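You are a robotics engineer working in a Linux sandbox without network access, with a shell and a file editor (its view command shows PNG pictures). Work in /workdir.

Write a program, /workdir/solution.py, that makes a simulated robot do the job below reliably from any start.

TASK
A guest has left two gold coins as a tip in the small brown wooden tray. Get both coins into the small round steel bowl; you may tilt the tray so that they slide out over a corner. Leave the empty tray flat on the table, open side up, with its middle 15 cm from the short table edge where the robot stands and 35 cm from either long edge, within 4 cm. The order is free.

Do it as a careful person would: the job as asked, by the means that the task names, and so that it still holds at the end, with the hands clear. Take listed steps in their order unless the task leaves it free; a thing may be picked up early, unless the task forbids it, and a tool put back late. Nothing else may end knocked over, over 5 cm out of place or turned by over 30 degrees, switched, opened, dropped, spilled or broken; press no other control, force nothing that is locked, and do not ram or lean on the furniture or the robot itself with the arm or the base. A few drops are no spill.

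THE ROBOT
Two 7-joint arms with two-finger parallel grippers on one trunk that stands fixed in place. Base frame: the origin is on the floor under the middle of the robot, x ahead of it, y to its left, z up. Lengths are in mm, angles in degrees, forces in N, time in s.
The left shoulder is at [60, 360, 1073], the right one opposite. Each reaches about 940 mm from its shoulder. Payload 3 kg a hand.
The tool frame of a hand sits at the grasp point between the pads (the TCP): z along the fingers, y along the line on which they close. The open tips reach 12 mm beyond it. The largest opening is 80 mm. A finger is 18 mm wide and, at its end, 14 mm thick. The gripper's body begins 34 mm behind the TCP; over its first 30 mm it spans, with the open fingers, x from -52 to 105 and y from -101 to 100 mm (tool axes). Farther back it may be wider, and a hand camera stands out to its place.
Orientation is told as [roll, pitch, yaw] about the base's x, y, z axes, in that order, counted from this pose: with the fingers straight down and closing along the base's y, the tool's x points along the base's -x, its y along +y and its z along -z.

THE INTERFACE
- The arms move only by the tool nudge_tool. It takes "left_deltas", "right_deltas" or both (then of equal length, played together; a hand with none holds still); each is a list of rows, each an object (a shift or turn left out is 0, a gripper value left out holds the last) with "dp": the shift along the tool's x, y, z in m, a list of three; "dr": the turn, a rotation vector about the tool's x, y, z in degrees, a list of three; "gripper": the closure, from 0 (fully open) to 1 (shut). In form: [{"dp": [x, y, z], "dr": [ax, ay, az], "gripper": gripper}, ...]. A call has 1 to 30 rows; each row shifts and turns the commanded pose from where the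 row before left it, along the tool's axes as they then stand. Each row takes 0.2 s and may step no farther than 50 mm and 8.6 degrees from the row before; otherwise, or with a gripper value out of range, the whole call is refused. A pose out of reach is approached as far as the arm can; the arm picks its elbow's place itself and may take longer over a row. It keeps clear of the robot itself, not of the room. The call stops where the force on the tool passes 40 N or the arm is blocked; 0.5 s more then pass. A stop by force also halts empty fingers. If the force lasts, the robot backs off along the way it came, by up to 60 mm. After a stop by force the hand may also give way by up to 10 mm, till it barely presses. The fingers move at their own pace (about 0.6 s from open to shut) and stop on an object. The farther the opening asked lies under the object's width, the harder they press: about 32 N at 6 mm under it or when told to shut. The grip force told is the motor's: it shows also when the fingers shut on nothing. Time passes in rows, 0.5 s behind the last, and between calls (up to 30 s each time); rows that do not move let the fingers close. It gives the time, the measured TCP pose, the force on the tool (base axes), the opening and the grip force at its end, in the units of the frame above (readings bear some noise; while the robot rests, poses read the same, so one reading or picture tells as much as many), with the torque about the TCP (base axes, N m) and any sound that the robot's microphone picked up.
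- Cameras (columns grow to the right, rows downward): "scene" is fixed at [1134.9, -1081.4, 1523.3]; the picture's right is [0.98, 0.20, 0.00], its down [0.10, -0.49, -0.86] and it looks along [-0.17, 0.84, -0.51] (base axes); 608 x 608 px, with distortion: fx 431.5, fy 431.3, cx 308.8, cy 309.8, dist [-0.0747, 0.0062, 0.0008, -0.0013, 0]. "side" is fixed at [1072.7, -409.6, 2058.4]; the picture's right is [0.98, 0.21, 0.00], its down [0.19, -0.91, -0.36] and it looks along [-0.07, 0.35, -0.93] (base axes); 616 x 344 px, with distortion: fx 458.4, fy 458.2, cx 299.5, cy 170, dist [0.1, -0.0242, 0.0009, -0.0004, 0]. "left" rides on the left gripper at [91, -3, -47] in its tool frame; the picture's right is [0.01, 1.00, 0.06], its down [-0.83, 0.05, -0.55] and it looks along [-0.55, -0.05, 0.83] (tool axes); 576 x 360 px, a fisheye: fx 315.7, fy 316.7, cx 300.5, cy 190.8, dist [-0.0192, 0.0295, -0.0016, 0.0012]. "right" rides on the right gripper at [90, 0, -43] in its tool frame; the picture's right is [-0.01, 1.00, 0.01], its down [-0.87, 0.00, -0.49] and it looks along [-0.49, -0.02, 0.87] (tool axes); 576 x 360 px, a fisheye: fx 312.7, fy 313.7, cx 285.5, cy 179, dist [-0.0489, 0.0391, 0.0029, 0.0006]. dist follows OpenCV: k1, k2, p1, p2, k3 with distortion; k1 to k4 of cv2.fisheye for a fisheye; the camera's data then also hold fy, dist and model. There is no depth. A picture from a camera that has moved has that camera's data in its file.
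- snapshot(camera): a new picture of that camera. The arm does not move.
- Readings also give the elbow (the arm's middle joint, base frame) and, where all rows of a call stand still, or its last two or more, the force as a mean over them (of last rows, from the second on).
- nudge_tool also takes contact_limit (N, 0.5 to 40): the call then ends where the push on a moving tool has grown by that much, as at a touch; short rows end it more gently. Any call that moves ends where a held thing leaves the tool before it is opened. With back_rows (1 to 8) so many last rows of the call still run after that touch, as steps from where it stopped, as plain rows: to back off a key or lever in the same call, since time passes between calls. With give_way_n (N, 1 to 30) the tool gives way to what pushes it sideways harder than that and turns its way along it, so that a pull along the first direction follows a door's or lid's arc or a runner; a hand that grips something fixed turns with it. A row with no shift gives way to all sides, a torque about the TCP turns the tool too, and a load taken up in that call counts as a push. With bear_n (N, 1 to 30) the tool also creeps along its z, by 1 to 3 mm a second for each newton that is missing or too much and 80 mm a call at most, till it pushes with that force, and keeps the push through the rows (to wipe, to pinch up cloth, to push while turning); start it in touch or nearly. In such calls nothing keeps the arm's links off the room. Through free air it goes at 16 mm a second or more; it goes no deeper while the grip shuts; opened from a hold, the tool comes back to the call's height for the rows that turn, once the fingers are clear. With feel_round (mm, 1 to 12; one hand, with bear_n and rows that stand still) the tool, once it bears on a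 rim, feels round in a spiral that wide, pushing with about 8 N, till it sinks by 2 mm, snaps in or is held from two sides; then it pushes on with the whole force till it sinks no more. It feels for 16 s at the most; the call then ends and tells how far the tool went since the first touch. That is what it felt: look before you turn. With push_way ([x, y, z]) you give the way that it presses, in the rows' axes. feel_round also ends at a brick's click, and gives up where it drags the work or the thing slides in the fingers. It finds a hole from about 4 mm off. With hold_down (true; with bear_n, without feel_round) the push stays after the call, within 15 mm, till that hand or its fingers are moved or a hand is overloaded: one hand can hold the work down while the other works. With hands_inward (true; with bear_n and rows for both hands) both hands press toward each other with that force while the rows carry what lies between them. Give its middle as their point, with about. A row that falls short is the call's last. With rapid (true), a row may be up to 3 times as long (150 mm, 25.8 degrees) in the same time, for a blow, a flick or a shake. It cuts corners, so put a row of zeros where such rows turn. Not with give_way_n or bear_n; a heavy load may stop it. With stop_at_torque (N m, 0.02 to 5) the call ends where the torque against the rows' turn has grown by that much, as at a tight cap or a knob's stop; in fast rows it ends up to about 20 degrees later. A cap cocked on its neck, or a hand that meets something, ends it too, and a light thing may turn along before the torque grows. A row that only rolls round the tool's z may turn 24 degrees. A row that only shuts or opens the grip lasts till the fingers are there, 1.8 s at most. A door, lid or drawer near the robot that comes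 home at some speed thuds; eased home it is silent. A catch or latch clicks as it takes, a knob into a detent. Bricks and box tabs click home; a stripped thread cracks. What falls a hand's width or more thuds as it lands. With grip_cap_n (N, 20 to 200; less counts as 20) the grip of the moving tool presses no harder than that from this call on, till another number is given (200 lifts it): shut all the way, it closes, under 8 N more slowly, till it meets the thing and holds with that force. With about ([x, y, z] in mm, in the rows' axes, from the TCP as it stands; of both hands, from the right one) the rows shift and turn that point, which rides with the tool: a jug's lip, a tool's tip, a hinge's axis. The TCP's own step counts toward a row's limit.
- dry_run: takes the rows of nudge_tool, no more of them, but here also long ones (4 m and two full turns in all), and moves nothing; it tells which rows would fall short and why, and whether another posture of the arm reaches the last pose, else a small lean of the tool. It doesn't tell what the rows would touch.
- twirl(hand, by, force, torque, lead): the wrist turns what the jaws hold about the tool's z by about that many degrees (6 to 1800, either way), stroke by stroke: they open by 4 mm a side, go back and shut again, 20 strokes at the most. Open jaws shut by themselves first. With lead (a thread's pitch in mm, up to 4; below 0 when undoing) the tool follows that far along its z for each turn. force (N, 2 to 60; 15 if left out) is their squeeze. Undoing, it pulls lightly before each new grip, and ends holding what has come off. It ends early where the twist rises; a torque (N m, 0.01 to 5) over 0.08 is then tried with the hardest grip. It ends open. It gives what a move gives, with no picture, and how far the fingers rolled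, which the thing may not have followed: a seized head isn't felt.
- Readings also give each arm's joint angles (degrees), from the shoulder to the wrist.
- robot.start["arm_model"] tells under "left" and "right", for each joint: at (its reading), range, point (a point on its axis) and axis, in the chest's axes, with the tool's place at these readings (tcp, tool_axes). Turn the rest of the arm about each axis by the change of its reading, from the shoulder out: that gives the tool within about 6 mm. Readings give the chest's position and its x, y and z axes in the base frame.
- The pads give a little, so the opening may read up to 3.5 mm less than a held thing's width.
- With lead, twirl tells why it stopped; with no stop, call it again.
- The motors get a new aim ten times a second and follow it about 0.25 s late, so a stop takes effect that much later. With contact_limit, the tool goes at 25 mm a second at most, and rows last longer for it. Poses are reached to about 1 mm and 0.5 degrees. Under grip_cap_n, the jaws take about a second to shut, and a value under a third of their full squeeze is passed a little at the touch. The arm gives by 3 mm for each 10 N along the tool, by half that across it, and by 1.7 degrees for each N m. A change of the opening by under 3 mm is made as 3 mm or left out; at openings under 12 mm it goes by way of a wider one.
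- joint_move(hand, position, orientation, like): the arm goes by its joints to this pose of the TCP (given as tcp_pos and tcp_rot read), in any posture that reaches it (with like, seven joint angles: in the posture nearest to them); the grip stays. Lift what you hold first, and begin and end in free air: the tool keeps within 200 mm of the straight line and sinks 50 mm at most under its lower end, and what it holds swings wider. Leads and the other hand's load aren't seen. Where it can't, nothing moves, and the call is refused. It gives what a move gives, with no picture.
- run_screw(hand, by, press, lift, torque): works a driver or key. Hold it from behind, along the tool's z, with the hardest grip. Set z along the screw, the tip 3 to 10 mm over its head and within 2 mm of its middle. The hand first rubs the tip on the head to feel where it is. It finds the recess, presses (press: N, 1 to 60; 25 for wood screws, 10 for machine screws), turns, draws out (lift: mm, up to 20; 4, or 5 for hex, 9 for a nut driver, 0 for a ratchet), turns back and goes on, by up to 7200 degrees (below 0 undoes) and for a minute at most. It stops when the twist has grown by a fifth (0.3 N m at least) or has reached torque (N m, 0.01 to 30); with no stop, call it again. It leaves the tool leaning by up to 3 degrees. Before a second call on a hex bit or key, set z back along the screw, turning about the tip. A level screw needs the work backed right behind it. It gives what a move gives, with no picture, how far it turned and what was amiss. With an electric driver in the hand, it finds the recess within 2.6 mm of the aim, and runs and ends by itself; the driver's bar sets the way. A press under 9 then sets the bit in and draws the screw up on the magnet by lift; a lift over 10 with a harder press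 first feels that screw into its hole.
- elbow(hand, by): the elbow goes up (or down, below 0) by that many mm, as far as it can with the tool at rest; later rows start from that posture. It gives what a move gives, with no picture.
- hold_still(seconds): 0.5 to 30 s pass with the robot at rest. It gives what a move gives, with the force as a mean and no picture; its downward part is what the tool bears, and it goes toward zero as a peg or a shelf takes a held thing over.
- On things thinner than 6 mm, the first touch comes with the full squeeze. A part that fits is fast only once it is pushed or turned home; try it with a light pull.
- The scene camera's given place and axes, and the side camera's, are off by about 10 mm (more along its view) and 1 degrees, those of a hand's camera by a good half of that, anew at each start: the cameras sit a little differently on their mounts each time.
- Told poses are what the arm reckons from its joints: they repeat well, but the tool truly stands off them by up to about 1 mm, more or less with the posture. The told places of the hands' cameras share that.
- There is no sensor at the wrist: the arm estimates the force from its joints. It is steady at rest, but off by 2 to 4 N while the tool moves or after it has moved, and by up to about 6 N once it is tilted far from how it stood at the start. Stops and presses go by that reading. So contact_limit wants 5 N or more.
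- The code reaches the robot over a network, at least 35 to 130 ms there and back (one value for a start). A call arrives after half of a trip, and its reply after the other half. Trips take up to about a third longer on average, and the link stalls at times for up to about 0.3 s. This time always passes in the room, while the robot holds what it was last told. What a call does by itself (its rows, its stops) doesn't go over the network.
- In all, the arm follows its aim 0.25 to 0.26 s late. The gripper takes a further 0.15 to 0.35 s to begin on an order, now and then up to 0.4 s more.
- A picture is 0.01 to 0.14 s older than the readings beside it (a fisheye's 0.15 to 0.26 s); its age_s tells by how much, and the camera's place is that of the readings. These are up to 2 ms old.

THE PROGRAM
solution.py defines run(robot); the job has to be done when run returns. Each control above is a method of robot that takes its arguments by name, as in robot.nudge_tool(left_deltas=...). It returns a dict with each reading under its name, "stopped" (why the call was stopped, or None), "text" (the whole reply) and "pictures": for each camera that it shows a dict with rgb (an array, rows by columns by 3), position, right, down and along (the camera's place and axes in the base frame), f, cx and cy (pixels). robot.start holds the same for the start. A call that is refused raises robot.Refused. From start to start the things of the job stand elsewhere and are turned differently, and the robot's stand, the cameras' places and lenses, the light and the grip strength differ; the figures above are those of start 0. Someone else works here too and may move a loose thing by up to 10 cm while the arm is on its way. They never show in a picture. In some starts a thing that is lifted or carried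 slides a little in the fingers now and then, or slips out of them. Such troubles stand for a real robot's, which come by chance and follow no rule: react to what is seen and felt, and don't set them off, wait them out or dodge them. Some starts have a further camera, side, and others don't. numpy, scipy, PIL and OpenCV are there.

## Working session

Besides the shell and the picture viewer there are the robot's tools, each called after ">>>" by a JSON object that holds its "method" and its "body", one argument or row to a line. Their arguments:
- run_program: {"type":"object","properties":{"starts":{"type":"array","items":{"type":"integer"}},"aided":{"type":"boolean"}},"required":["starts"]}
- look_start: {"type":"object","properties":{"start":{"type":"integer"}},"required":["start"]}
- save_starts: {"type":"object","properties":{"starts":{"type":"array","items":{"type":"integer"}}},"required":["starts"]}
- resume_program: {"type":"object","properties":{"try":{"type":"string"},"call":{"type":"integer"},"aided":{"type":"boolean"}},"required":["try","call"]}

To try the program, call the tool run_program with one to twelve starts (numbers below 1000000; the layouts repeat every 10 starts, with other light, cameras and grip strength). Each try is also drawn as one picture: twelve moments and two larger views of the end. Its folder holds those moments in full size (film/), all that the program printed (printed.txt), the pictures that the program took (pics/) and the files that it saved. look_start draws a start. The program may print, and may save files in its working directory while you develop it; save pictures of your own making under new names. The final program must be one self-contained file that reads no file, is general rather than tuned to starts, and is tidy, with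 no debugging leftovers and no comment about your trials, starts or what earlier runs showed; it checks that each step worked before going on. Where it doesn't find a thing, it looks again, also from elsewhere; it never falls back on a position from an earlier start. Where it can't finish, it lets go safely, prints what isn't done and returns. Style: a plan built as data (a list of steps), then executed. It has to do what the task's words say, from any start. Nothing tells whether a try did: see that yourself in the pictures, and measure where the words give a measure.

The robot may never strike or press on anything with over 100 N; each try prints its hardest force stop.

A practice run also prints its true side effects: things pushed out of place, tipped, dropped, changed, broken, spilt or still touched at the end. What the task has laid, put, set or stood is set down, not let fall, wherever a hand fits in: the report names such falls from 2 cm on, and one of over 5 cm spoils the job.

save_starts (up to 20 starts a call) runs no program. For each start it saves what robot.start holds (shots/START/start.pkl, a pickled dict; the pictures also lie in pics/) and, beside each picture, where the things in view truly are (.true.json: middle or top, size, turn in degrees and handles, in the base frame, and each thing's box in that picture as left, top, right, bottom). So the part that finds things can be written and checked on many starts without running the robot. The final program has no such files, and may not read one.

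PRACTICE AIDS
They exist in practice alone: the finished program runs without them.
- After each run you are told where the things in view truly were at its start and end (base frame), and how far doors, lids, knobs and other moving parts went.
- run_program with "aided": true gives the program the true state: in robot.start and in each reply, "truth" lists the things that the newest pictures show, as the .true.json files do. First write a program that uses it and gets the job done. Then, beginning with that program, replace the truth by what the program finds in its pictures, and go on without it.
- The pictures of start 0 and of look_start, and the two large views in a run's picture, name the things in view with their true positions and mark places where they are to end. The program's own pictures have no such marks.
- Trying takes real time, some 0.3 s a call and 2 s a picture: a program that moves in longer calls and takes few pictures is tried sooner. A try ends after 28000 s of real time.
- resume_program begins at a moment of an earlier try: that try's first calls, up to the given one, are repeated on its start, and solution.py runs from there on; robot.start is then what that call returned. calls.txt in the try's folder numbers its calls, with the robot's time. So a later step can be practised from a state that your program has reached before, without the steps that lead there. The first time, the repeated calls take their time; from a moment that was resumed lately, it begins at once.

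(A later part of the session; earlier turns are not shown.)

>>> {"method": "run_program", "body": {
  "starts": [31,33,40,42,44,45,46,47,48,49],
  "aided": true
}}

```text
start 31: the program ran to its end; ended at 326 s after 225 calls; force stops 0; side effects: none; picture: runs/010_start31/film.png
truly, at the start (base frame, mm): coin middle [686.0, -220.0, 753.0], turned -5.0 degrees; small steel bowl middle [770.0, 4.0, 767.0], turned 13.0 degrees; coin middle [734.0, -224.0, 753.0], turned -5.0 degrees; bill tray middle [710.0, -222.0, 759.0], turned -5.0 degrees; first aisle table top [1054.0, -59.0, 748.0], turned -5.0 degrees; nozzle cap middle [870.0, -27.0, 935.0], turned -11.0 degrees; ketchup bottle middle [870.0, -27.0, 828.0], turned -11.0 degrees
truly, at the end (base frame, mm): coin middle [863.0, 66.0, 753.0], turned 45.0 degrees; small steel bowl middle [864.0, 68.0, 767.0], turned 6.0 degrees; coin middle [865.0, 67.0, 755.0], turned -10.0 degrees; bill tray middle [606.0, -23.0, 759.0], turned -5.0 degrees; first aisle table top [1054.0, -59.0, 748.0], turned -5.0 degrees
put both coins into the bowl: wall -4 -> tray d -1 bowl d 102 z 22 tilt 0
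put both coins into the bowl: wall -1 -> tray d 3 bowl d 193 z 13 tilt 81
put both coins into the bowl: rim -4 -> tray d 114 bowl d 72 z 1 tilt 0
put both coins into the bowl: rim -3 -> tray d 109 bowl d 77 z 1 tilt 180
   shift_bowl [783.4  24.3]
   tilt_tray [ 1.  -0.1]
Done: both coins are in the bowl, and the tray lies at its place.
goal [605.1 -22.3] z 747.7 cpu 36 pics 72

start 33: the program ran to its end; ended at 286 s after 186 calls; force stops 0; side effects: none; picture: runs/010_start33/film.png
truly, at the start (base frame, mm): coin middle [671.0, -124.0, 756.0], turned -2.0 degrees; small steel bowl middle [774.0, 136.0, 769.0], turned 163.0 degrees; coin middle [725.0, -126.0, 756.0], turned -2.0 degrees; bill tray middle [698.0, -125.0, 762.0], turned -2.0 degrees; nozzle cap middle [850.0, 24.0, 938.0], turned -63.0 degrees; ketchup bottle middle [850.0, 24.0, 831.0], turned -63.0 degrees; jar cap middle [946.0, 151.0, 824.0], turned 46.0 degrees; chilli flakes jar middle [946.0, 151.0, 782.0], turned 46.0 degrees; fork middle [1004.0, 72.0, 831.0], turned 138.0 degrees; jar cap middle [943.0, 0.0, 824.0], turned -147.0 degrees
truly, at the end (base frame, mm): coin middle [774.0, 136.0, 758.0], turned 170.0 degrees; small steel bowl middle [774.0, 136.0, 769.0], turned 163.0 degrees; coin middle [773.0, 136.0, 756.0], turned -117.0 degrees; bill tray middle [586.0, 68.0, 762.0], turned -2.0 degrees; first aisle table top [1034.0, 54.0, 751.0], turned -2.0 degrees
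put both coins into the bowl: rim -2 -> tray d 44 bowl d 82 z 2 tilt 180
put both coins into the bowl: wall -4 -> tray d -6 bowl d 129 z 25 tilt 0
   tilt_tray [ 1. -0.]
put both coins into the bowl: the coin had to be dragged into the open first
put both coins into the bowl: wall 3 -> tray d 23 bowl d 144 z 2 tilt 180
Done: both coins are in the bowl, and the tray lies at its place.
goal [585.9  67.8] z 750.4 cpu 26 pics 58

start 40: the program ran to its end; ended at 537 s after 343 calls; force stops 0; side effects: none; picture: runs/010_start40/film.png
truly, at the start (base frame, mm): coin middle [698.0, -236.0, 754.0], turned -5.0 degrees; small steel bowl middle [666.0, 103.0, 767.0], turned 5.0 degrees; coin middle [751.0, -240.0, 754.0], turned -5.0 degrees; bill tray middle [725.0, -238.0, 760.0], turned -5.0 degrees; first aisle table top [1069.0, -75.0, 749.0], turned -5.0 degrees; nozzle cap middle [867.0, -107.0, 936.0], turned 33.0 degrees; ketchup bottle middle [867.0, -107.0, 829.0], turned 33.0 degrees; jar cap middle [936.0, 6.0, 822.0], turned 67.0 degrees
truly, at the end (base frame, mm): coin middle [665.0, 113.0, 755.0], turned -46.0 degrees; small steel bowl middle [671.0, 122.0, 767.0], turned 6.0 degrees; coin middle [671.0, 121.0, 754.0], turned -39.0 degrees; bill tray middle [624.0, -39.0, 760.0], turned -6.0 degrees; first aisle table top [1069.0, -75.0, 749.0], turned -5.0 degrees
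put both coins into the bowl: wall -8 -> tray d -24 bowl d 121 z 6 tilt 180
put both coins into the bowl: wall 2 -> tray d 5 bowl d 98 z 13 tilt 80
   tilt_tray [0.1 1. ]
put both coins into the bowl: rim -7 -> tray d 111 bowl d 34 z 38 tilt 0
   shift_bowl [623.3   1.3]
   tilt_tray [0.1 1. ]
   tilt_tray [-1.   0.1]
   tilt_tray [0.1 1. ]
Done: both coins are in the bowl, and the tray lies at its place.
goal [620.5 -39.3] z 748.2 cpu 67 pics 128

start 42: the program ran to its end; ended at 279 s after 184 calls; force stops 0; side effects: none; picture: runs/010_start42/film.png
truly, at the start (base frame, mm): coin middle [718.0, -101.0, 747.0], turned 4.0 degrees; small steel bowl middle [793.0, 219.0, 760.0], turned -64.0 degrees; coin middle [769.0, -98.0, 747.0], turned 4.0 degrees; bill tray middle [743.0, -100.0, 753.0], turned 4.0 degrees; first aisle table top [1061.0, 111.0, 741.0], turned 4.0 degrees; nozzle cap middle [866.0, 45.0, 928.0], turned -14.0 degrees; ketchup bottle middle [866.0, 45.0, 821.0], turned -14.0 degrees
truly, at the end (base frame, mm): coin middle [810.0, 229.0, 746.0], turned 179.0 degrees; small steel bowl middle [809.0, 229.0, 760.0], turned -60.0 degrees; coin middle [809.0, 229.0, 748.0], turned 154.0 degrees; bill tray middle [614.0, 82.0, 753.0], turned 3.0 degrees; first aisle table top [1061.0, 111.0, 741.0], turned 4.0 degrees
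put both coins into the bowl: wall -6 -> tray d -17 bowl d 180 z 6 tilt 180
put both coins into the bowl: the coin had to be dragged into the open first
put both coins into the bowl: rim -4 -> tray d 108 bowl d 41 z 14 tilt 108
put both coins into the bowl: rim 0 -> tray d 109 bowl d 40 z 14 tilt 108
put both coins into the bowl: rim 3 -> tray d 108 bowl d 43 z 14 tilt 107
   shift_bowl [735.3 186.4]
Done: both coins are in the bowl, and the tray lies at its place.
goal [612.1  80.8] z 741.5 cpu 28 pics 56

start 44: the program ran to its end; ended at 422 s after 272 calls; force stops 0; side effects: none; picture: runs/010_start44/film.png
truly, at the start (base frame, mm): coin middle [684.0, -218.0, 743.0], turned -5.0 degrees; small steel bowl middle [775.0, 75.0, 757.0], turned 67.0 degrees; coin middle [731.0, -223.0, 743.0], turned -5.0 degrees; bill tray middle [708.0, -221.0, 749.0], turned -5.0 degrees; first aisle table top [1053.0, -61.0, 738.0], turned -5.0 degrees; nozzle cap middle [884.0, 5.0, 925.0], turned -54.0 degrees
truly, at the end (base frame, mm): coin middle [790.0, 86.0, 744.0], turned -39.0 degrees; small steel bowl middle [791.0, 86.0, 757.0], turned 66.0 degrees; coin middle [792.0, 85.0, 746.0], turned -131.0 degrees; bill tray middle [606.0, -19.0, 749.0], turned -5.0 degrees; first aisle table top [1053.0, -61.0, 738.0], turned -5.0 degrees
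put both coins into the bowl: wall -8 -> tray d -19 bowl d 148 z 6 tilt 180
put both coins into the bowl: the coin had to be dragged into the open first
put both coins into the bowl: wall 1 -> tray d 2 bowl d 119 z 24 tilt 180
put both coins into the bowl: stopped in row 9 (left hand): the held thing left the tool; the commanded pose is now the measured one
put both coins into the bowl: rim -2 -> tray d 78 bowl d 43 z 15 tilt 75
   shift_bowl [707.4  44.3]
   tilt_tray [ 1.  -0.1]
   tilt_tray [0.1 1. ]
Done: both coins are in the bowl, and the tray lies at its place.
goal [605.  -21.1] z 737.3 cpu 42 pics 87

start 45: the program ran to its end; ended at 837 s after 569 calls; force stops 0; side effects: katori was pushed out of place; picture: runs/010_start45/film.png
truly, at the start (base frame, mm): coin middle [676.0, -76.0, 755.0], turned 5.0 degrees; small steel bowl middle [719.0, 72.0, 769.0], turned -12.0 degrees; coin middle [725.0, -72.0, 755.0], turned 5.0 degrees; bill tray middle [701.0, -74.0, 761.0], turned 5.0 degrees; nozzle cap middle [813.0, 174.0, 937.0], turned 10.0 degrees; ketchup bottle middle [813.0, 174.0, 830.0], turned 10.0 degrees; jar cap middle [895.0, 196.0, 824.0], turned 89.0 degrees; chilli flakes jar middle [895.0, 196.0, 781.0], turned 89.0 degrees; jar cap middle [896.0, 34.0, 824.0], turned 154.0 degrees
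truly, at the end (base frame, mm): coin middle [677.0, 127.0, 764.0], turned -88.0 degrees; small steel bowl middle [759.0, 160.0, 769.0], turned -12.0 degrees; coin middle [773.0, 165.0, 755.0], turned 58.0 degrees; bill tray middle [566.0, 104.0, 761.0], turned 5.0 degrees; first aisle table top [1012.0, 145.0, 750.0], turned 5.0 degrees; nozzle cap middle [826.0, 177.0, 937.0], turned 8.0 degrees
put both coins into the bowl: rim 2 -> tray d 16 bowl d 76 z 1 tilt 180
put both coins into the bowl: rim -3 -> tray d 50 bowl d 51 z 14 tilt 90
put both coins into the bowl: rim -6 -> tray d 50 bowl d 54 z 14 tilt 90
   shift_bowl [647.  101.7]
   tilt_tray [1.  0.1]
   tilt_tray [ 0.1 -1. ]
   tilt_tray [1.  0.1]
   shift_bowl [542.2 102.2]
   tilt_tray [1.  0.1]
   tilt_tray [-0.1  1. ]
   tilt_tray [1.  0.1]
   shift_bowl [590.5 105.3]
   tilt_tray [1.  0.1]
   tilt_tray [ 0.1 -1. ]
   tilt_tray [1.  0.1]
Done: both coins are in the bowl, and the tray lies at its place.
goal [565.2 103.8] z 750.3 cpu 116 pics 220

start 46: the program ran to its end; ended at 178 s after 119 calls; force stops 0; side effects: none; picture: runs/010_start46/film.png
truly, at the start (base frame, mm): coin middle [640.0, -208.0, 747.0], turned -4.0 degrees; small steel bowl middle [787.0, 61.0, 760.0], turned -103.0 degrees; coin middle [693.0, -211.0, 747.0], turned -4.0 degrees; bill tray middle [666.0, -209.0, 754.0], turned -4.0 degrees; first aisle table top [1008.0, -43.0, 742.0], turned -4.0 degrees; nozzle cap middle [830.0, -49.0, 929.0], turned 7.0 degrees; ketchup bottle middle [830.0, -49.0, 822.0], turned 7.0 degrees; jar cap middle [902.0, 40.0, 816.0], turned 101.0 degrees; chilli flakes jar middle [902.0, 40.0, 773.0], turned 101.0 degrees
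truly, at the end (base frame, mm): coin middle [791.0, 63.0, 749.0], turned -161.0 degrees; small steel bowl middle [790.0, 62.0, 760.0], turned -105.0 degrees; coin middle [789.0, 64.0, 747.0], turned -16.0 degrees; bill tray middle [561.0, -13.0, 754.0], turned -4.0 degrees; first aisle table top [1008.0, -43.0, 742.0], turned -4.0 degrees
put both coins into the bowl: rim -2 -> tray d 110 bowl d 50 z 2 tilt 0
put both coins into the bowl: rim -3 -> tray d 116 bowl d 41 z 2 tilt 180
put both coins into the bowl: the coin had to be dragged into the open first
Done: both coins are in the bowl, and the tray lies at its place.
goal [559.2 -12.7] z 741.3 cpu 17 pics 37

start 47: the program ran to its end; ended at 429 s after 288 calls; force stops 0; side effects: none; picture: runs/010_start47/film.png
truly, at the start (base frame, mm): coin middle [723.0, -105.0, 751.0], turned 2.0 degrees; small steel bowl middle [662.0, 209.0, 765.0], turned -20.0 degrees; coin middle [772.0, -103.0, 751.0], turned 2.0 degrees; bill tray middle [747.0, -104.0, 757.0], turned 2.0 degrees; first aisle table top [1070.0, 99.0, 746.0], turned 2.0 degrees; nozzle cap middle [860.0, 135.0, 933.0], turned -31.0 degrees; ketchup bottle middle [860.0, 135.0, 826.0], turned -31.0 degrees
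truly, at the end (base frame, mm): coin middle [676.0, 211.0, 753.0], turned -90.0 degrees; small steel bowl middle [675.0, 226.0, 765.0], turned -18.0 degrees; coin middle [672.0, 226.0, 751.0], turned 91.0 degrees; bill tray middle [620.0, 82.0, 757.0], turned 0.0 degrees; first aisle table top [1070.0, 99.0, 746.0], turned 2.0 degrees
put both coins into the bowl: wall 2 -> tray d 29 bowl d 53 z 0 tilt 180
put both coins into the bowl: rim -7 -> tray d 68 bowl d 15 z 6 tilt 173
   shift_bowl [599.  82.]
   tilt_tray [-0.  1.]
   tilt_tray [-1. -0.]
   tilt_tray [-0.  1.]
Done: both coins are in the bowl, and the tray lies at its place.
goal [620.6  82.3] z 746.7 cpu 59 pics 110

start 48: the program ran to its end; ended at 727 s after 472 calls; force stops 0; side effects: katori was pushed out of place; picture: runs/010_start48/film.png
truly, at the start (base frame, mm): coin middle [695.0, -124.0, 756.0], turned 1.0 degrees; small steel bowl middle [771.0, 88.0, 769.0], turned 125.0 degrees; coin middle [749.0, -123.0, 756.0], turned 1.0 degrees; bill tray middle [722.0, -123.0, 762.0], turned 1.0 degrees; first aisle table top [1049.0, 71.0, 750.0], turned 1.0 degrees; nozzle cap middle [886.0, 22.0, 937.0], turned -13.0 degrees; ketchup bottle middle [886.0, 22.0, 830.0], turned -13.0 degrees
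truly, at the end (base frame, mm): coin middle [820.0, -8.0, 757.0], turned 104.0 degrees; small steel bowl middle [816.0, -8.0, 769.0], turned 131.0 degrees; coin middle [816.0, 7.0, 755.0], turned 54.0 degrees; bill tray middle [600.0, 64.0, 762.0], turned 0.0 degrees; first aisle table top [1049.0, 71.0, 750.0], turned 1.0 degrees
put both coins into the bowl: wall 4 -> tray d 5 bowl d 98 z 42 tilt 1
put both coins into the bowl: stopped in row 5 (left hand): the held thing left the tool; the commanded pose is now the measured one
put both coins into the bowl: rim -7 -> tray d 121 bowl d 15 z 5 tilt 0
put both coins into the bowl: wall 3 -> tray d 109 bowl d 50 z 1 tilt 0
   tilt_tray [1. 0.]
   tilt_tray [ 0. -1.]
   shift_bowl [569.8  65.3]
   tilt_tray [1. 0.]
   shift_bowl [745.2  40. ]
   tilt_tray [1. 0.]
   tilt_tray [ 0. -1.]
   tilt_tray [1. 0.]
put both coins into the bowl: stopped in row 6 (left hand): the held thing left the tool; the commanded pose is now the measured one
Done: both coins are in the bowl, and the tray lies at its place.
goal [597.9  64.8] z 749.7 cpu 89 pics 173

start 49: the program ran to its end; ended at 482 s after 329 calls; force stops 0; side effects: none; picture: runs/010_start49/film.png
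truly, at the start (base frame, mm): coin middle [714.0, -122.0, 746.0], turned 0.0 degrees; small steel bowl middle [800.0, -12.0, 759.0], turned 108.0 degrees; coin middle [765.0, -122.0, 746.0], turned 0.0 degrees; bill tray middle [739.0, -122.0, 752.0], turned 0.0 degrees; first aisle table top [1069.0, 68.0, 741.0], turned 0.0 degrees
truly, at the end (base frame, mm): coin middle [814.0, -21.0, 746.0], turned -17.0 degrees; small steel bowl middle [815.0, -21.0, 759.0], turned 107.0 degrees; coin middle [813.0, -27.0, 748.0], turned 108.0 degrees; bill tray middle [621.0, 67.0, 752.0], turned 0.0 degrees; first aisle table top [1069.0, 68.0, 741.0], turned 0.0 degrees
put both coins into the bowl: wall 0 -> tray d 5 bowl d 121 z 12 tilt 79
   tilt_tray [ 1. -0.]
put both coins into the bowl: rim -4 -> tray d 162 bowl d 1 z 4 tilt 0
   shift_bowl [682.5  43.3]
   tilt_tray [ 1. -0.]
   tilt_tray [-0. -1.]
   tilt_tray [ 1. -0.]
Done: both coins are in the bowl, and the tray lies at its place.
goal [620.   67.8] z 741.6 cpu 62 pics 125
```

```bash
cd /workdir/dev && ls && wc -l main.py && sed -n 1,420p main.py
```

```text
aided1.py
bset.pkl
build.sh
cal.pkl
common.py
ed.py
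edit1.py
edit2.py
edit3.py
edit4.py
footer.py
inj_drop.py
inj_prim.py
inj_slip.py
l2.py
lib0.py
m.png
m1.png
m2.png
m3.png
main.py
main_v1.py
mkb.py
mkset.py
p1_geom.py
p2_find.py
prep.pkl
prep.py
set
t.py
t_agree.py
t_c2.py
t_cal.py
t_col.py
t_find.py
t_g2.py
t_g3.py
t_gold.py
t_hov.py
1380 main.py
"""Move two coins from the tip tray into the steel bowl, and leave the tray at its place.

The hand cameras are calibrated on the table's speckle. The tray is carried to
its place by a wall, just over the table. Then each coin is pinched by its edge
and let go low in the bowl. Lengths are in mm and angles in degrees. A pose is
[x, y, z, yaw, pitch] of the TCP in the base frame.
"""
import itertools
from dataclasses import dataclass
from functools import partial
from typing import Callable

import cv2
import numpy as np
from scipy import ndimage
from scipy.optimize import least_squares
from scipy.spatial.transform import Rotation

# The task, and the rough sizes by which its things are recognised.
COINS = 2
GOAL_FROM_EDGE = 150.0
TABLE_WIDTH = 700.0
TABLE_HEIGHTS = (750.0, 700.0, 800.0)       # first guesses; the height is measured
BOWL_HEIGHT = 37.0
COIN_RADIUS = 13.5
COIN_THICKNESS = 2.0

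# The hands.
HANDS = ("left", "right")
SIDE = {"left": 1, "right": -1}
OTHER = {"left": "right", "right": "left"}
UP = np.array([0.0, 0.0, 1.0])
FINGERS_DOWN = np.diag([-1.0, 1.0, -1.0])
TIP = 12.0                                  # how far the fingertips reach beyond the TCP
WIDE_OPEN = 80.0
HAND_BOXES = (((0, 0, -73), (52, 103, 39)),     # body, camera and wrist:
              ((60, 0, -65), (48, 32, 31)),     # middle and half size in the tool's axes
              ((0, 0, -200), (60, 60, 90)))

# Motion.
FAST, CARRY, GENTLE, CREEP = 40.0, 20.0, 4.0, 1.2       # mm a row
TURN = 8.0                                  # degrees a row
TOUCH = 7.0                                 # N
HOVER = 62.0                                # TCP over the table: the tips clear tray and bowl
OVER_ALL = 270.0                            # TCP over the table: the tips clear the bottle
TRAY_GRIP, TRAY_LIFT = 20.0, 12.0           # TCP over the table; tray over the table
TRAY_OPENING = 22.0
TRAY_TILT = 23.0                            # enough for a coin to slide
BOWL_SHIFT = 20.0                           # enough for a coin that leans on the bowl to fall flat
RELEASE = 20.0                              # tips over the table: lower down, they jam in the bowl
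IMPOSSIBLE = 1000.0

# Poses of the left hand, z counted from the chest; the right hand's are mirrored.
SURVEYS = (((560, 170, -23, 40, 25), (560, 280, -23, -50, 10),
            (520, 170, -63, -10, -12), (480, 200, 47, 0, 15)),
           ((620, 180, 20, 20, 15), (520, 340, 0, -35, 0),
            (600, 160, -40, -20, 5), (440, 220, 90, 0, 5)))
PARK = (470, 370, 10, -35, -10)

# Ways to look at a spot: slant from the vertical, direction of view, camera's height.
WAYS_TO_LOOK = ((30, 0, 200), (28, 0, 330), (28, -60, 220), (28, 50, 220), (8, 0, 230))


# ---------------------------------------------------------------- geometry

def attitude(yaw=0.0, pitch=0.0, roll=0.0):
    """Tool axes as columns. A pitch below 0 leans the fingers ahead."""
    turn = Rotation.from_euler("xyz", [roll, pitch, yaw], degrees=True)
    return turn.as_matrix() @ FINGERS_DOWN


def heading(yaw):
    """Unit vector(s) in the table's plane."""
    a = np.radians(yaw)
    return np.stack([np.cos(a), np.sin(a)], -1)


def bearing(vector):
    return float(np.degrees(np.arctan2(vector[1], vector[0])))


def wrapped(angle, period=360.0):
    return (angle + period / 2) % period - period / 2


def length(vector):
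    return np.linalg.norm(vector, axis=-1)


def at_height(xy, z):
    xy = np.asarray(xy, float)
    return np.concatenate([xy, np.broadcast_to(z, xy.shape[:-1])[..., None]], -1)


class Grid:
    """A square-celled map of the table's plane: rows along x, columns along y."""

    def __init__(self, low, high, cell):
        self.low, self.cell = np.asarray(low, float), cell
        axes = [np.arange(a, b + cell / 2, cell) for a, b in zip(low, high)]
        self.xy = np.stack(np.meshgrid(*axes, indexing="ij"), -1)

    @classmethod
    def around(cls, xy, reach, cell):
        return cls(np.subtract(xy, reach), np.add(xy, reach), cell)

    def place(self, index):
        return self.low + self.cell * np.asarray(index, float)


def blur(image, sigma):
    return cv2.GaussianBlur(image, (0, 0), sigma)


def peak(score):
    """The highest value of a map and its index, to a fraction of a cell."""
    index = np.unravel_index(np.argmax(score), score.shape)
    fine = np.array(index, float)
    for axis, line in enumerate((score[:, index[1]], score[index[0]])):
        k = index[axis]
        if 0 < k < len(line) - 1:
            bend = line[k - 1] - 2 * line[k] + line[k + 1]
            if bend < 0:
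                fine[axis] += (line[k - 1] - line[k + 1]) / (2 * bend)
    return float(score[index]), fine


# ---------------------------------------------------------------- pictures

class View:
    """One picture of a hand camera, with the pose of the hand that took it."""

    def __init__(self, hand, picture, tool, opening, mount_error):
        self.hand, self.tool, self.opening = hand, tool, opening
        self.rgb = np.asarray(picture["rgb"], np.float32)
        self.focal = np.array([picture["f"], picture.get("fy", picture["f"])])
        self.centre = np.array([picture["cx"], picture["cy"]])
        self.model = picture.get("model")
        self.dist = np.asarray(picture.get("dist", np.zeros(5)), float)
        self.told_place = np.asarray(picture["position"], float)
        self.told_axes = np.column_stack([picture[k] for k in ("right", "down", "along")])
        self.cast = np.zeros(2)
        self.correct(mount_error)

    def correct(self, mount_error):
        """Apply a shift (mm) and a turn (degrees), both in the camera's axes."""
        self.place = self.told_place + self.told_axes @ mount_error[:3]
        self.axes = self.told_axes @ Rotation.from_rotvec(mount_error[3:], degrees=True).as_matrix()

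    def project(self, points):
        q = (points - self.place) @ self.axes
        off_axis = np.maximum(length(q[..., :2]), 1e-9)
        angle = np.minimum(np.arctan2(off_axis, q[..., 2]), 1.5)
        if self.model == "fisheye":
            radius = angle * np.polyval([*self.dist[::-1], 1], angle ** 2)
        else:
            radius = np.tan(np.minimum(angle, 1.0))
            radius = radius * np.polyval([*self.dist[1::-1], 1], radius ** 2)
        return q[..., :2] * (radius / off_axis)[..., None] * self.focal + self.centre

    def rays(self, pixels):
        """Directions of pixels in the camera's own axes."""
        matrix = np.diag([*self.focal, 1.0])
        matrix[:2, 2] = self.centre
        undo = cv2.fisheye.undistortPoints if self.model == "fisheye" else cv2.undistortPoints
        flat = undo(np.array(pixels, float).reshape(-1, 1, 2), matrix, self.dist)
        return at_height(flat[:, 0], 1.0)

    def hit(self, rays, z):
        """Where such rays meet the level z."""
        d = rays @ self.axes.T
        return self.place[:2] + d[:, :2] * ((z - self.place[2]) / d[:, 2:])

    def unhidden(self):
        """1 where the hand's own fingers don't cover the picture."""
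        mask = np.zeros(self.rgb.shape[:2], np.uint8)
        mask[2:-2, 2:-2] = 1
        tcp, axes = self.tool
        inner = self.opening / 2
        outline = [(inner - 2, TIP + 2), (inner + 17, TIP + 2), (inner + 19, -8),
                   (inner + 34, -34), (inner - 2, -34)]
        for side in (-1, 1):
            corners = np.array([(x, side * y, z) for x in (-12, 12) for y, z in outline])
            pixels = self.project(tcp + corners @ axes.T)
            cv2.fillConvexPoly(mask, cv2.convexHull(pixels.astype(np.int32)), 0)
        return mask

    def light(self):
        return np.log(self.rgb.mean(-1) + 10)

    def tints(self):
        """Logarithms of red over green, green over blue, and green, without the colour cast."""
        logs = np.log(blur(self.rgb, 0.7) + 6)
        ratios = logs[..., :2] - logs[..., 1:] - self.cast
        return np.dstack([ratios, logs[..., 1]]).astype(np.float32)

    def sample(self, points, image=None):
        """The picture at a 2-d array of points in space, and which of them it shows."""
        pixels = self.project(points).astype(np.float32)
        image = self.rgb if image is None else image
        values = cv2.remap(image, pixels, None, cv2.INTER_LINEAR, borderMode=cv2.BORDER_REPLICATE)
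        return values, cv2.remap(self.unhidden(), pixels, None, cv2.INTER_NEAREST) > 0


# ---------------------------------------------------------------- the table

def speckle(view, grid, z):
    """The table's fine pattern as seen from straight above, evened in contrast."""
    colours, seen = view.sample(at_height(grid.xy, z))
    grey = colours.mean(-1)
    fine = blur(grey, 0.8) - blur(grey, 3.5)
    fine /= np.sqrt(blur(fine ** 2, 4.0) + 0.3)
    steep = length(grid.xy - view.place[:2]) < 1.5 * (view.place[2] - z)
    return fine, seen & steep


def match_speckle(views, z, search):
    """Pairs of rays from two views that meet in the same spot of the table."""
    grid, half = Grid((340, -480), (960, 560), 1.5), 16
    reach = int(search / grid.cell)
    maps = [speckle(view, grid, z) for view in views]
    whole = [ndimage.minimum_filter(seen, 2 * half + 1) for _, seen in maps]
    rim = half + reach
    spots = list(itertools.product(*(range(rim, n - rim, 26) for n in grid.xy.shape[:2])))
    matches = []
    for a, b in itertools.combinations(range(len(views)), 2):
        found = []
        for i, j in spots:
            if whole[a][i, j] and whole[b][i, j]:
                patch = maps[a][0][i - half:i + half + 1, j - half:j + half + 1]
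                field = maps[b][0][i - rim:i + rim + 1, j - rim:j + rim + 1]
                likeness, index = peak(cv2.matchTemplate(field, patch, cv2.TM_CCOEFF_NORMED))
                if likeness > 0.55 and np.abs(index - reach).max() < reach - 0.5:
                    found.append([grid.place((i, j)), grid.place(index - reach + (i, j))])
        if found:
            points = at_height(found, z)
            matches.append([(views[k], views[k].rays(views[k].project(points[:, n])))
                            for n, k in enumerate((a, b))])
    return matches


def calibrate(views, z):
    """The table's height and the cameras' mounting errors at which all views agree.

    Returns (height, {hand: error}), or None if too little of the table matched.
    """
    usual = np.tile([4.0, 4.0, 8.0, 0.5, 0.5, 0.5], 2)

    def gaps(x):
        for view in views:
            view.correct(x[:6] if view.hand == HANDS[0] else x[6:12])
        return np.concatenate([a.hit(p, x[12]) - b.hit(q, x[12]) for (a, p), (b, q) in matches])

    def misfit(x):
        return np.concatenate([gaps(x).ravel(), x[:12] / usual])

    x = np.append(np.zeros(12), z)
    for view in views:
        view.correct(x[:6])
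    for search, tolerance in ((33, 3.0), (9, 0.7), (5, 0.5)):
        matches = match_speckle(views, x[12], search)
        if not matches:
            return None
        x = least_squares(misfit, x, loss="cauchy", f_scale=tolerance,
                          x_scale=np.append(usual, 4.0), max_nfev=40).x
    good = length(gaps(x)) < 1.5
    calibrate.info = (good.sum(), len(good), np.median(length(gaps(x))))
    if good.sum() < 150:
        return None
    return x[12], dict(zip(HANDS, (x[:6], x[6:12])))


@dataclass
class Table:
    edge: np.ndarray        # middle of the short edge at the robot
    yaw: float
    z: float

    def inset(self, xy):
        """How far points lie inside the near and the long edges."""
        d = xy - self.edge
        return np.minimum(d @ heading(self.yaw), TABLE_WIDTH / 2 - np.abs(d @ heading(self.yaw + 90)))

    def grid(self, cell):
        """A map of the part of the table that the hands can get to."""
        return Grid(self.edge - (50, 420), self.edge + (600, 420), cell)


def rough_table(views, z):
    """The table is where the speckle of all views coincides."""
    grid = Grid((200, -650), (1000, 650), 2.0)
    maps = [speckle(view, grid, z) for view in views]
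    fine = np.array([f * seen for f, seen in maps])
    count = np.sum([seen for _, seen in maps], 0, dtype=np.float32)
    pairs = np.maximum(blur(count * (count - 1), 2), 4)
    agreement = np.clip(blur(fine.sum(0) ** 2 - (fine ** 2).sum(0), 2) / pairs, -0.3, 0.5)
    evidence = (agreement - 0.2) * (count >= 2)
    ahead, across = np.arange(900.0, 250.0, -2.0), np.arange(-600.0, 600.0, 2.0)
    span = int(TABLE_WIDTH / 2.0)
    fits = []
    for yaw in np.arange(-20.0, 20.1, 0.5):
        xy = ahead[:, None, None] * heading(yaw) + across[:, None] * heading(yaw + 90)
        index = ((xy - grid.low) / grid.cell)[..., ::-1].astype(np.float32)
        sums = cv2.remap(evidence, index, None, cv2.INTER_LINEAR).cumsum(0).cumsum(1)
        enclosed, (i, j) = peak(sums[:, span:] - sums[:, :-span])
        edge = ahead[round(i)] * heading(yaw) + (across[round(j)] + TABLE_WIDTH / 2) * heading(yaw + 90)
        fits.append((enclosed, Table(edge, yaw, z)))
    return max(fits, key=lambda fit: fit[0])[1]


def find_table(views, z):
    """Fit the near and the long edges to the steps in brightness along the rough outline."""
    rough = rough_table(views, z)
    ahead, left = heading([rough.yaw, rough.yaw + 90])
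    stations = [(rough.edge + s * left, left, ahead) for s in range(-300, 301, 40)]
    stations += [(rough.edge + s * ahead + side * TABLE_WIDTH / 2 * left, ahead, left)
                 for s in range(60, 461, 40) for side in (-1, 1)]
    middle, along, across = np.transpose(stations, (1, 0, 2))[:, :, None, None]
    steps = np.arange(-25.0, 25.5)
    patches = at_height(middle + steps[:, None, None] * along + steps[:, None] * across, z)
    energy = 0
    for view in views:
        light, seen = view.sample(patches.reshape(-1, len(steps), 3), view.light())
        profile = light.reshape(patches.shape[:3]).mean(1)
        slope = np.abs(ndimage.gaussian_filter1d(profile, 1.5, order=1, mode="nearest"))
        energy = energy + slope * seen.reshape(len(stations), -1).all(1)[:, None]
    points = (middle[:, 0, 0] + steps[energy.argmax(1), None] * across[:, 0, 0])[energy.max(1) > 0]
    if len(points) < 15:
        return None
    fit = least_squares(lambda x: Table(x[:2], x[2], z).inset(points), [*rough.edge, rough.yaw],
                        loss="soft_l1", f_scale=2.0)
    table = Table(fit.x[:2], fit.x[2], z)
    depth = (points[np.abs(fit.fun) < 6] - table.edge) @ heading(table.yaw)
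    find_table.info = np.array([np.sum(depth < 20), np.sum(depth > 20), len(points)]) / 100
    return table if min(np.sum(depth < 20), np.sum(depth > 20)) >= 8 else None


def colour_cast(views, table):
    """The tint that these views give the grey table."""
    xy = table.grid(8.0).xy
    samples = [view.sample(at_height(xy, table.z)) for view in views]
    logs = np.log(np.concatenate([rgb[seen & (table.inset(xy) > 0)] for rgb, seen in samples]) + 6)
    return np.median(logs[:, :2] - logs[:, 1:], 0)


# ---------------------------------------------------------------- the tray

def disc(diameter):
    size = int(diameter) // 2 * 2 + 1
    return cv2.getStructuringElement(cv2.MORPH_ELLIPSE, (size, size))


def outlines(mask, narrowest):
    """Outlines (as cell indices) of a mask's filled blobs, without their narrower parts."""
    solid = ndimage.binary_fill_holes(mask).astype(np.uint8)
    solid = cv2.morphologyEx(solid, cv2.MORPH_OPEN, disc(narrowest))
    contours, _ = cv2.findContours(solid, cv2.RETR_EXTERNAL, cv2.CHAIN_APPROX_NONE)
    return [np.ascontiguousarray(c[:, 0, ::-1]) for c in contours]


def box_distance(points, half):
    """Signed distance of points from a box about the origin."""
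    over = np.abs(points) - half
    return length(np.maximum(over, 0)) + np.minimum(over.max(-1), 0)


@dataclass
class Tray:
    xy: np.ndarray
    yaw: float              # of the long side
    size: np.ndarray

    WALL = 4.0              # also the thickness of the floor
    CORNER = 9.0
    ASPECT = 1.44

    @property
    def height(self):
        return self.size[0] / 6

    @property
    def axes(self):
        return heading([self.yaw, self.yaw + 90])

    def distance(self, xy):
        """Signed distance from the outer face of the wall."""
        return box_distance((xy - self.xy) @ self.axes.T, self.size / 2 - self.CORNER) - self.CORNER

    def wall_gap(self, xy):
        """Distance from the wall, inside or outside."""
        return np.abs(self.distance(xy) + self.WALL / 2) - self.WALL / 2


def fit_tray(view, rays, z, guess):
    """The tray whose silhouette these rays graze, and the share of them that do."""
    def gaps(x):
        tray = Tray(x[:2], x[2], x[3:])
        levels = z + tray.height * np.linspace(0.1, 0.95, 4)
        return np.min([tray.distance(view.hit(rays, level)) for level in levels], 0)

    def misfit(x):
        shape = np.full(20, (x[3] - Tray.ASPECT * x[4]) / 4)
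        return np.concatenate([gaps(x), shape, (x[3:] - guess.size) / 5])

    x = np.array([*guess.xy, guess.yaw, *guess.size])
    for tolerance in (5.0, 1.0):
        x = least_squares(misfit, x, loss="cauchy", f_scale=tolerance, max_nfev=40).x
    return Tray(x[:2], wrapped(x[2], 180), x[3:]), np.mean(np.abs(gaps(x)) < 3)


def find_tray(view, table, expected=None):
    """The wood-coloured blob of a tray's size and shape. An expected one may show in part."""
    grid = table.grid(1.5)
    level = table.z + 20
    tints, seen = view.sample(at_height(grid.xy, level), view.tints())
    seen &= table.inset(grid.xy) > -25
    red, yellow = tints[..., 0], tints[..., 1]
    wood = seen & (red + yellow > 0.27) & (red > 0.09) & (red < 0.75) & (yellow > 0.05)
    inner = ndimage.minimum_filter(seen, 5, mode="constant")
    found = []
```

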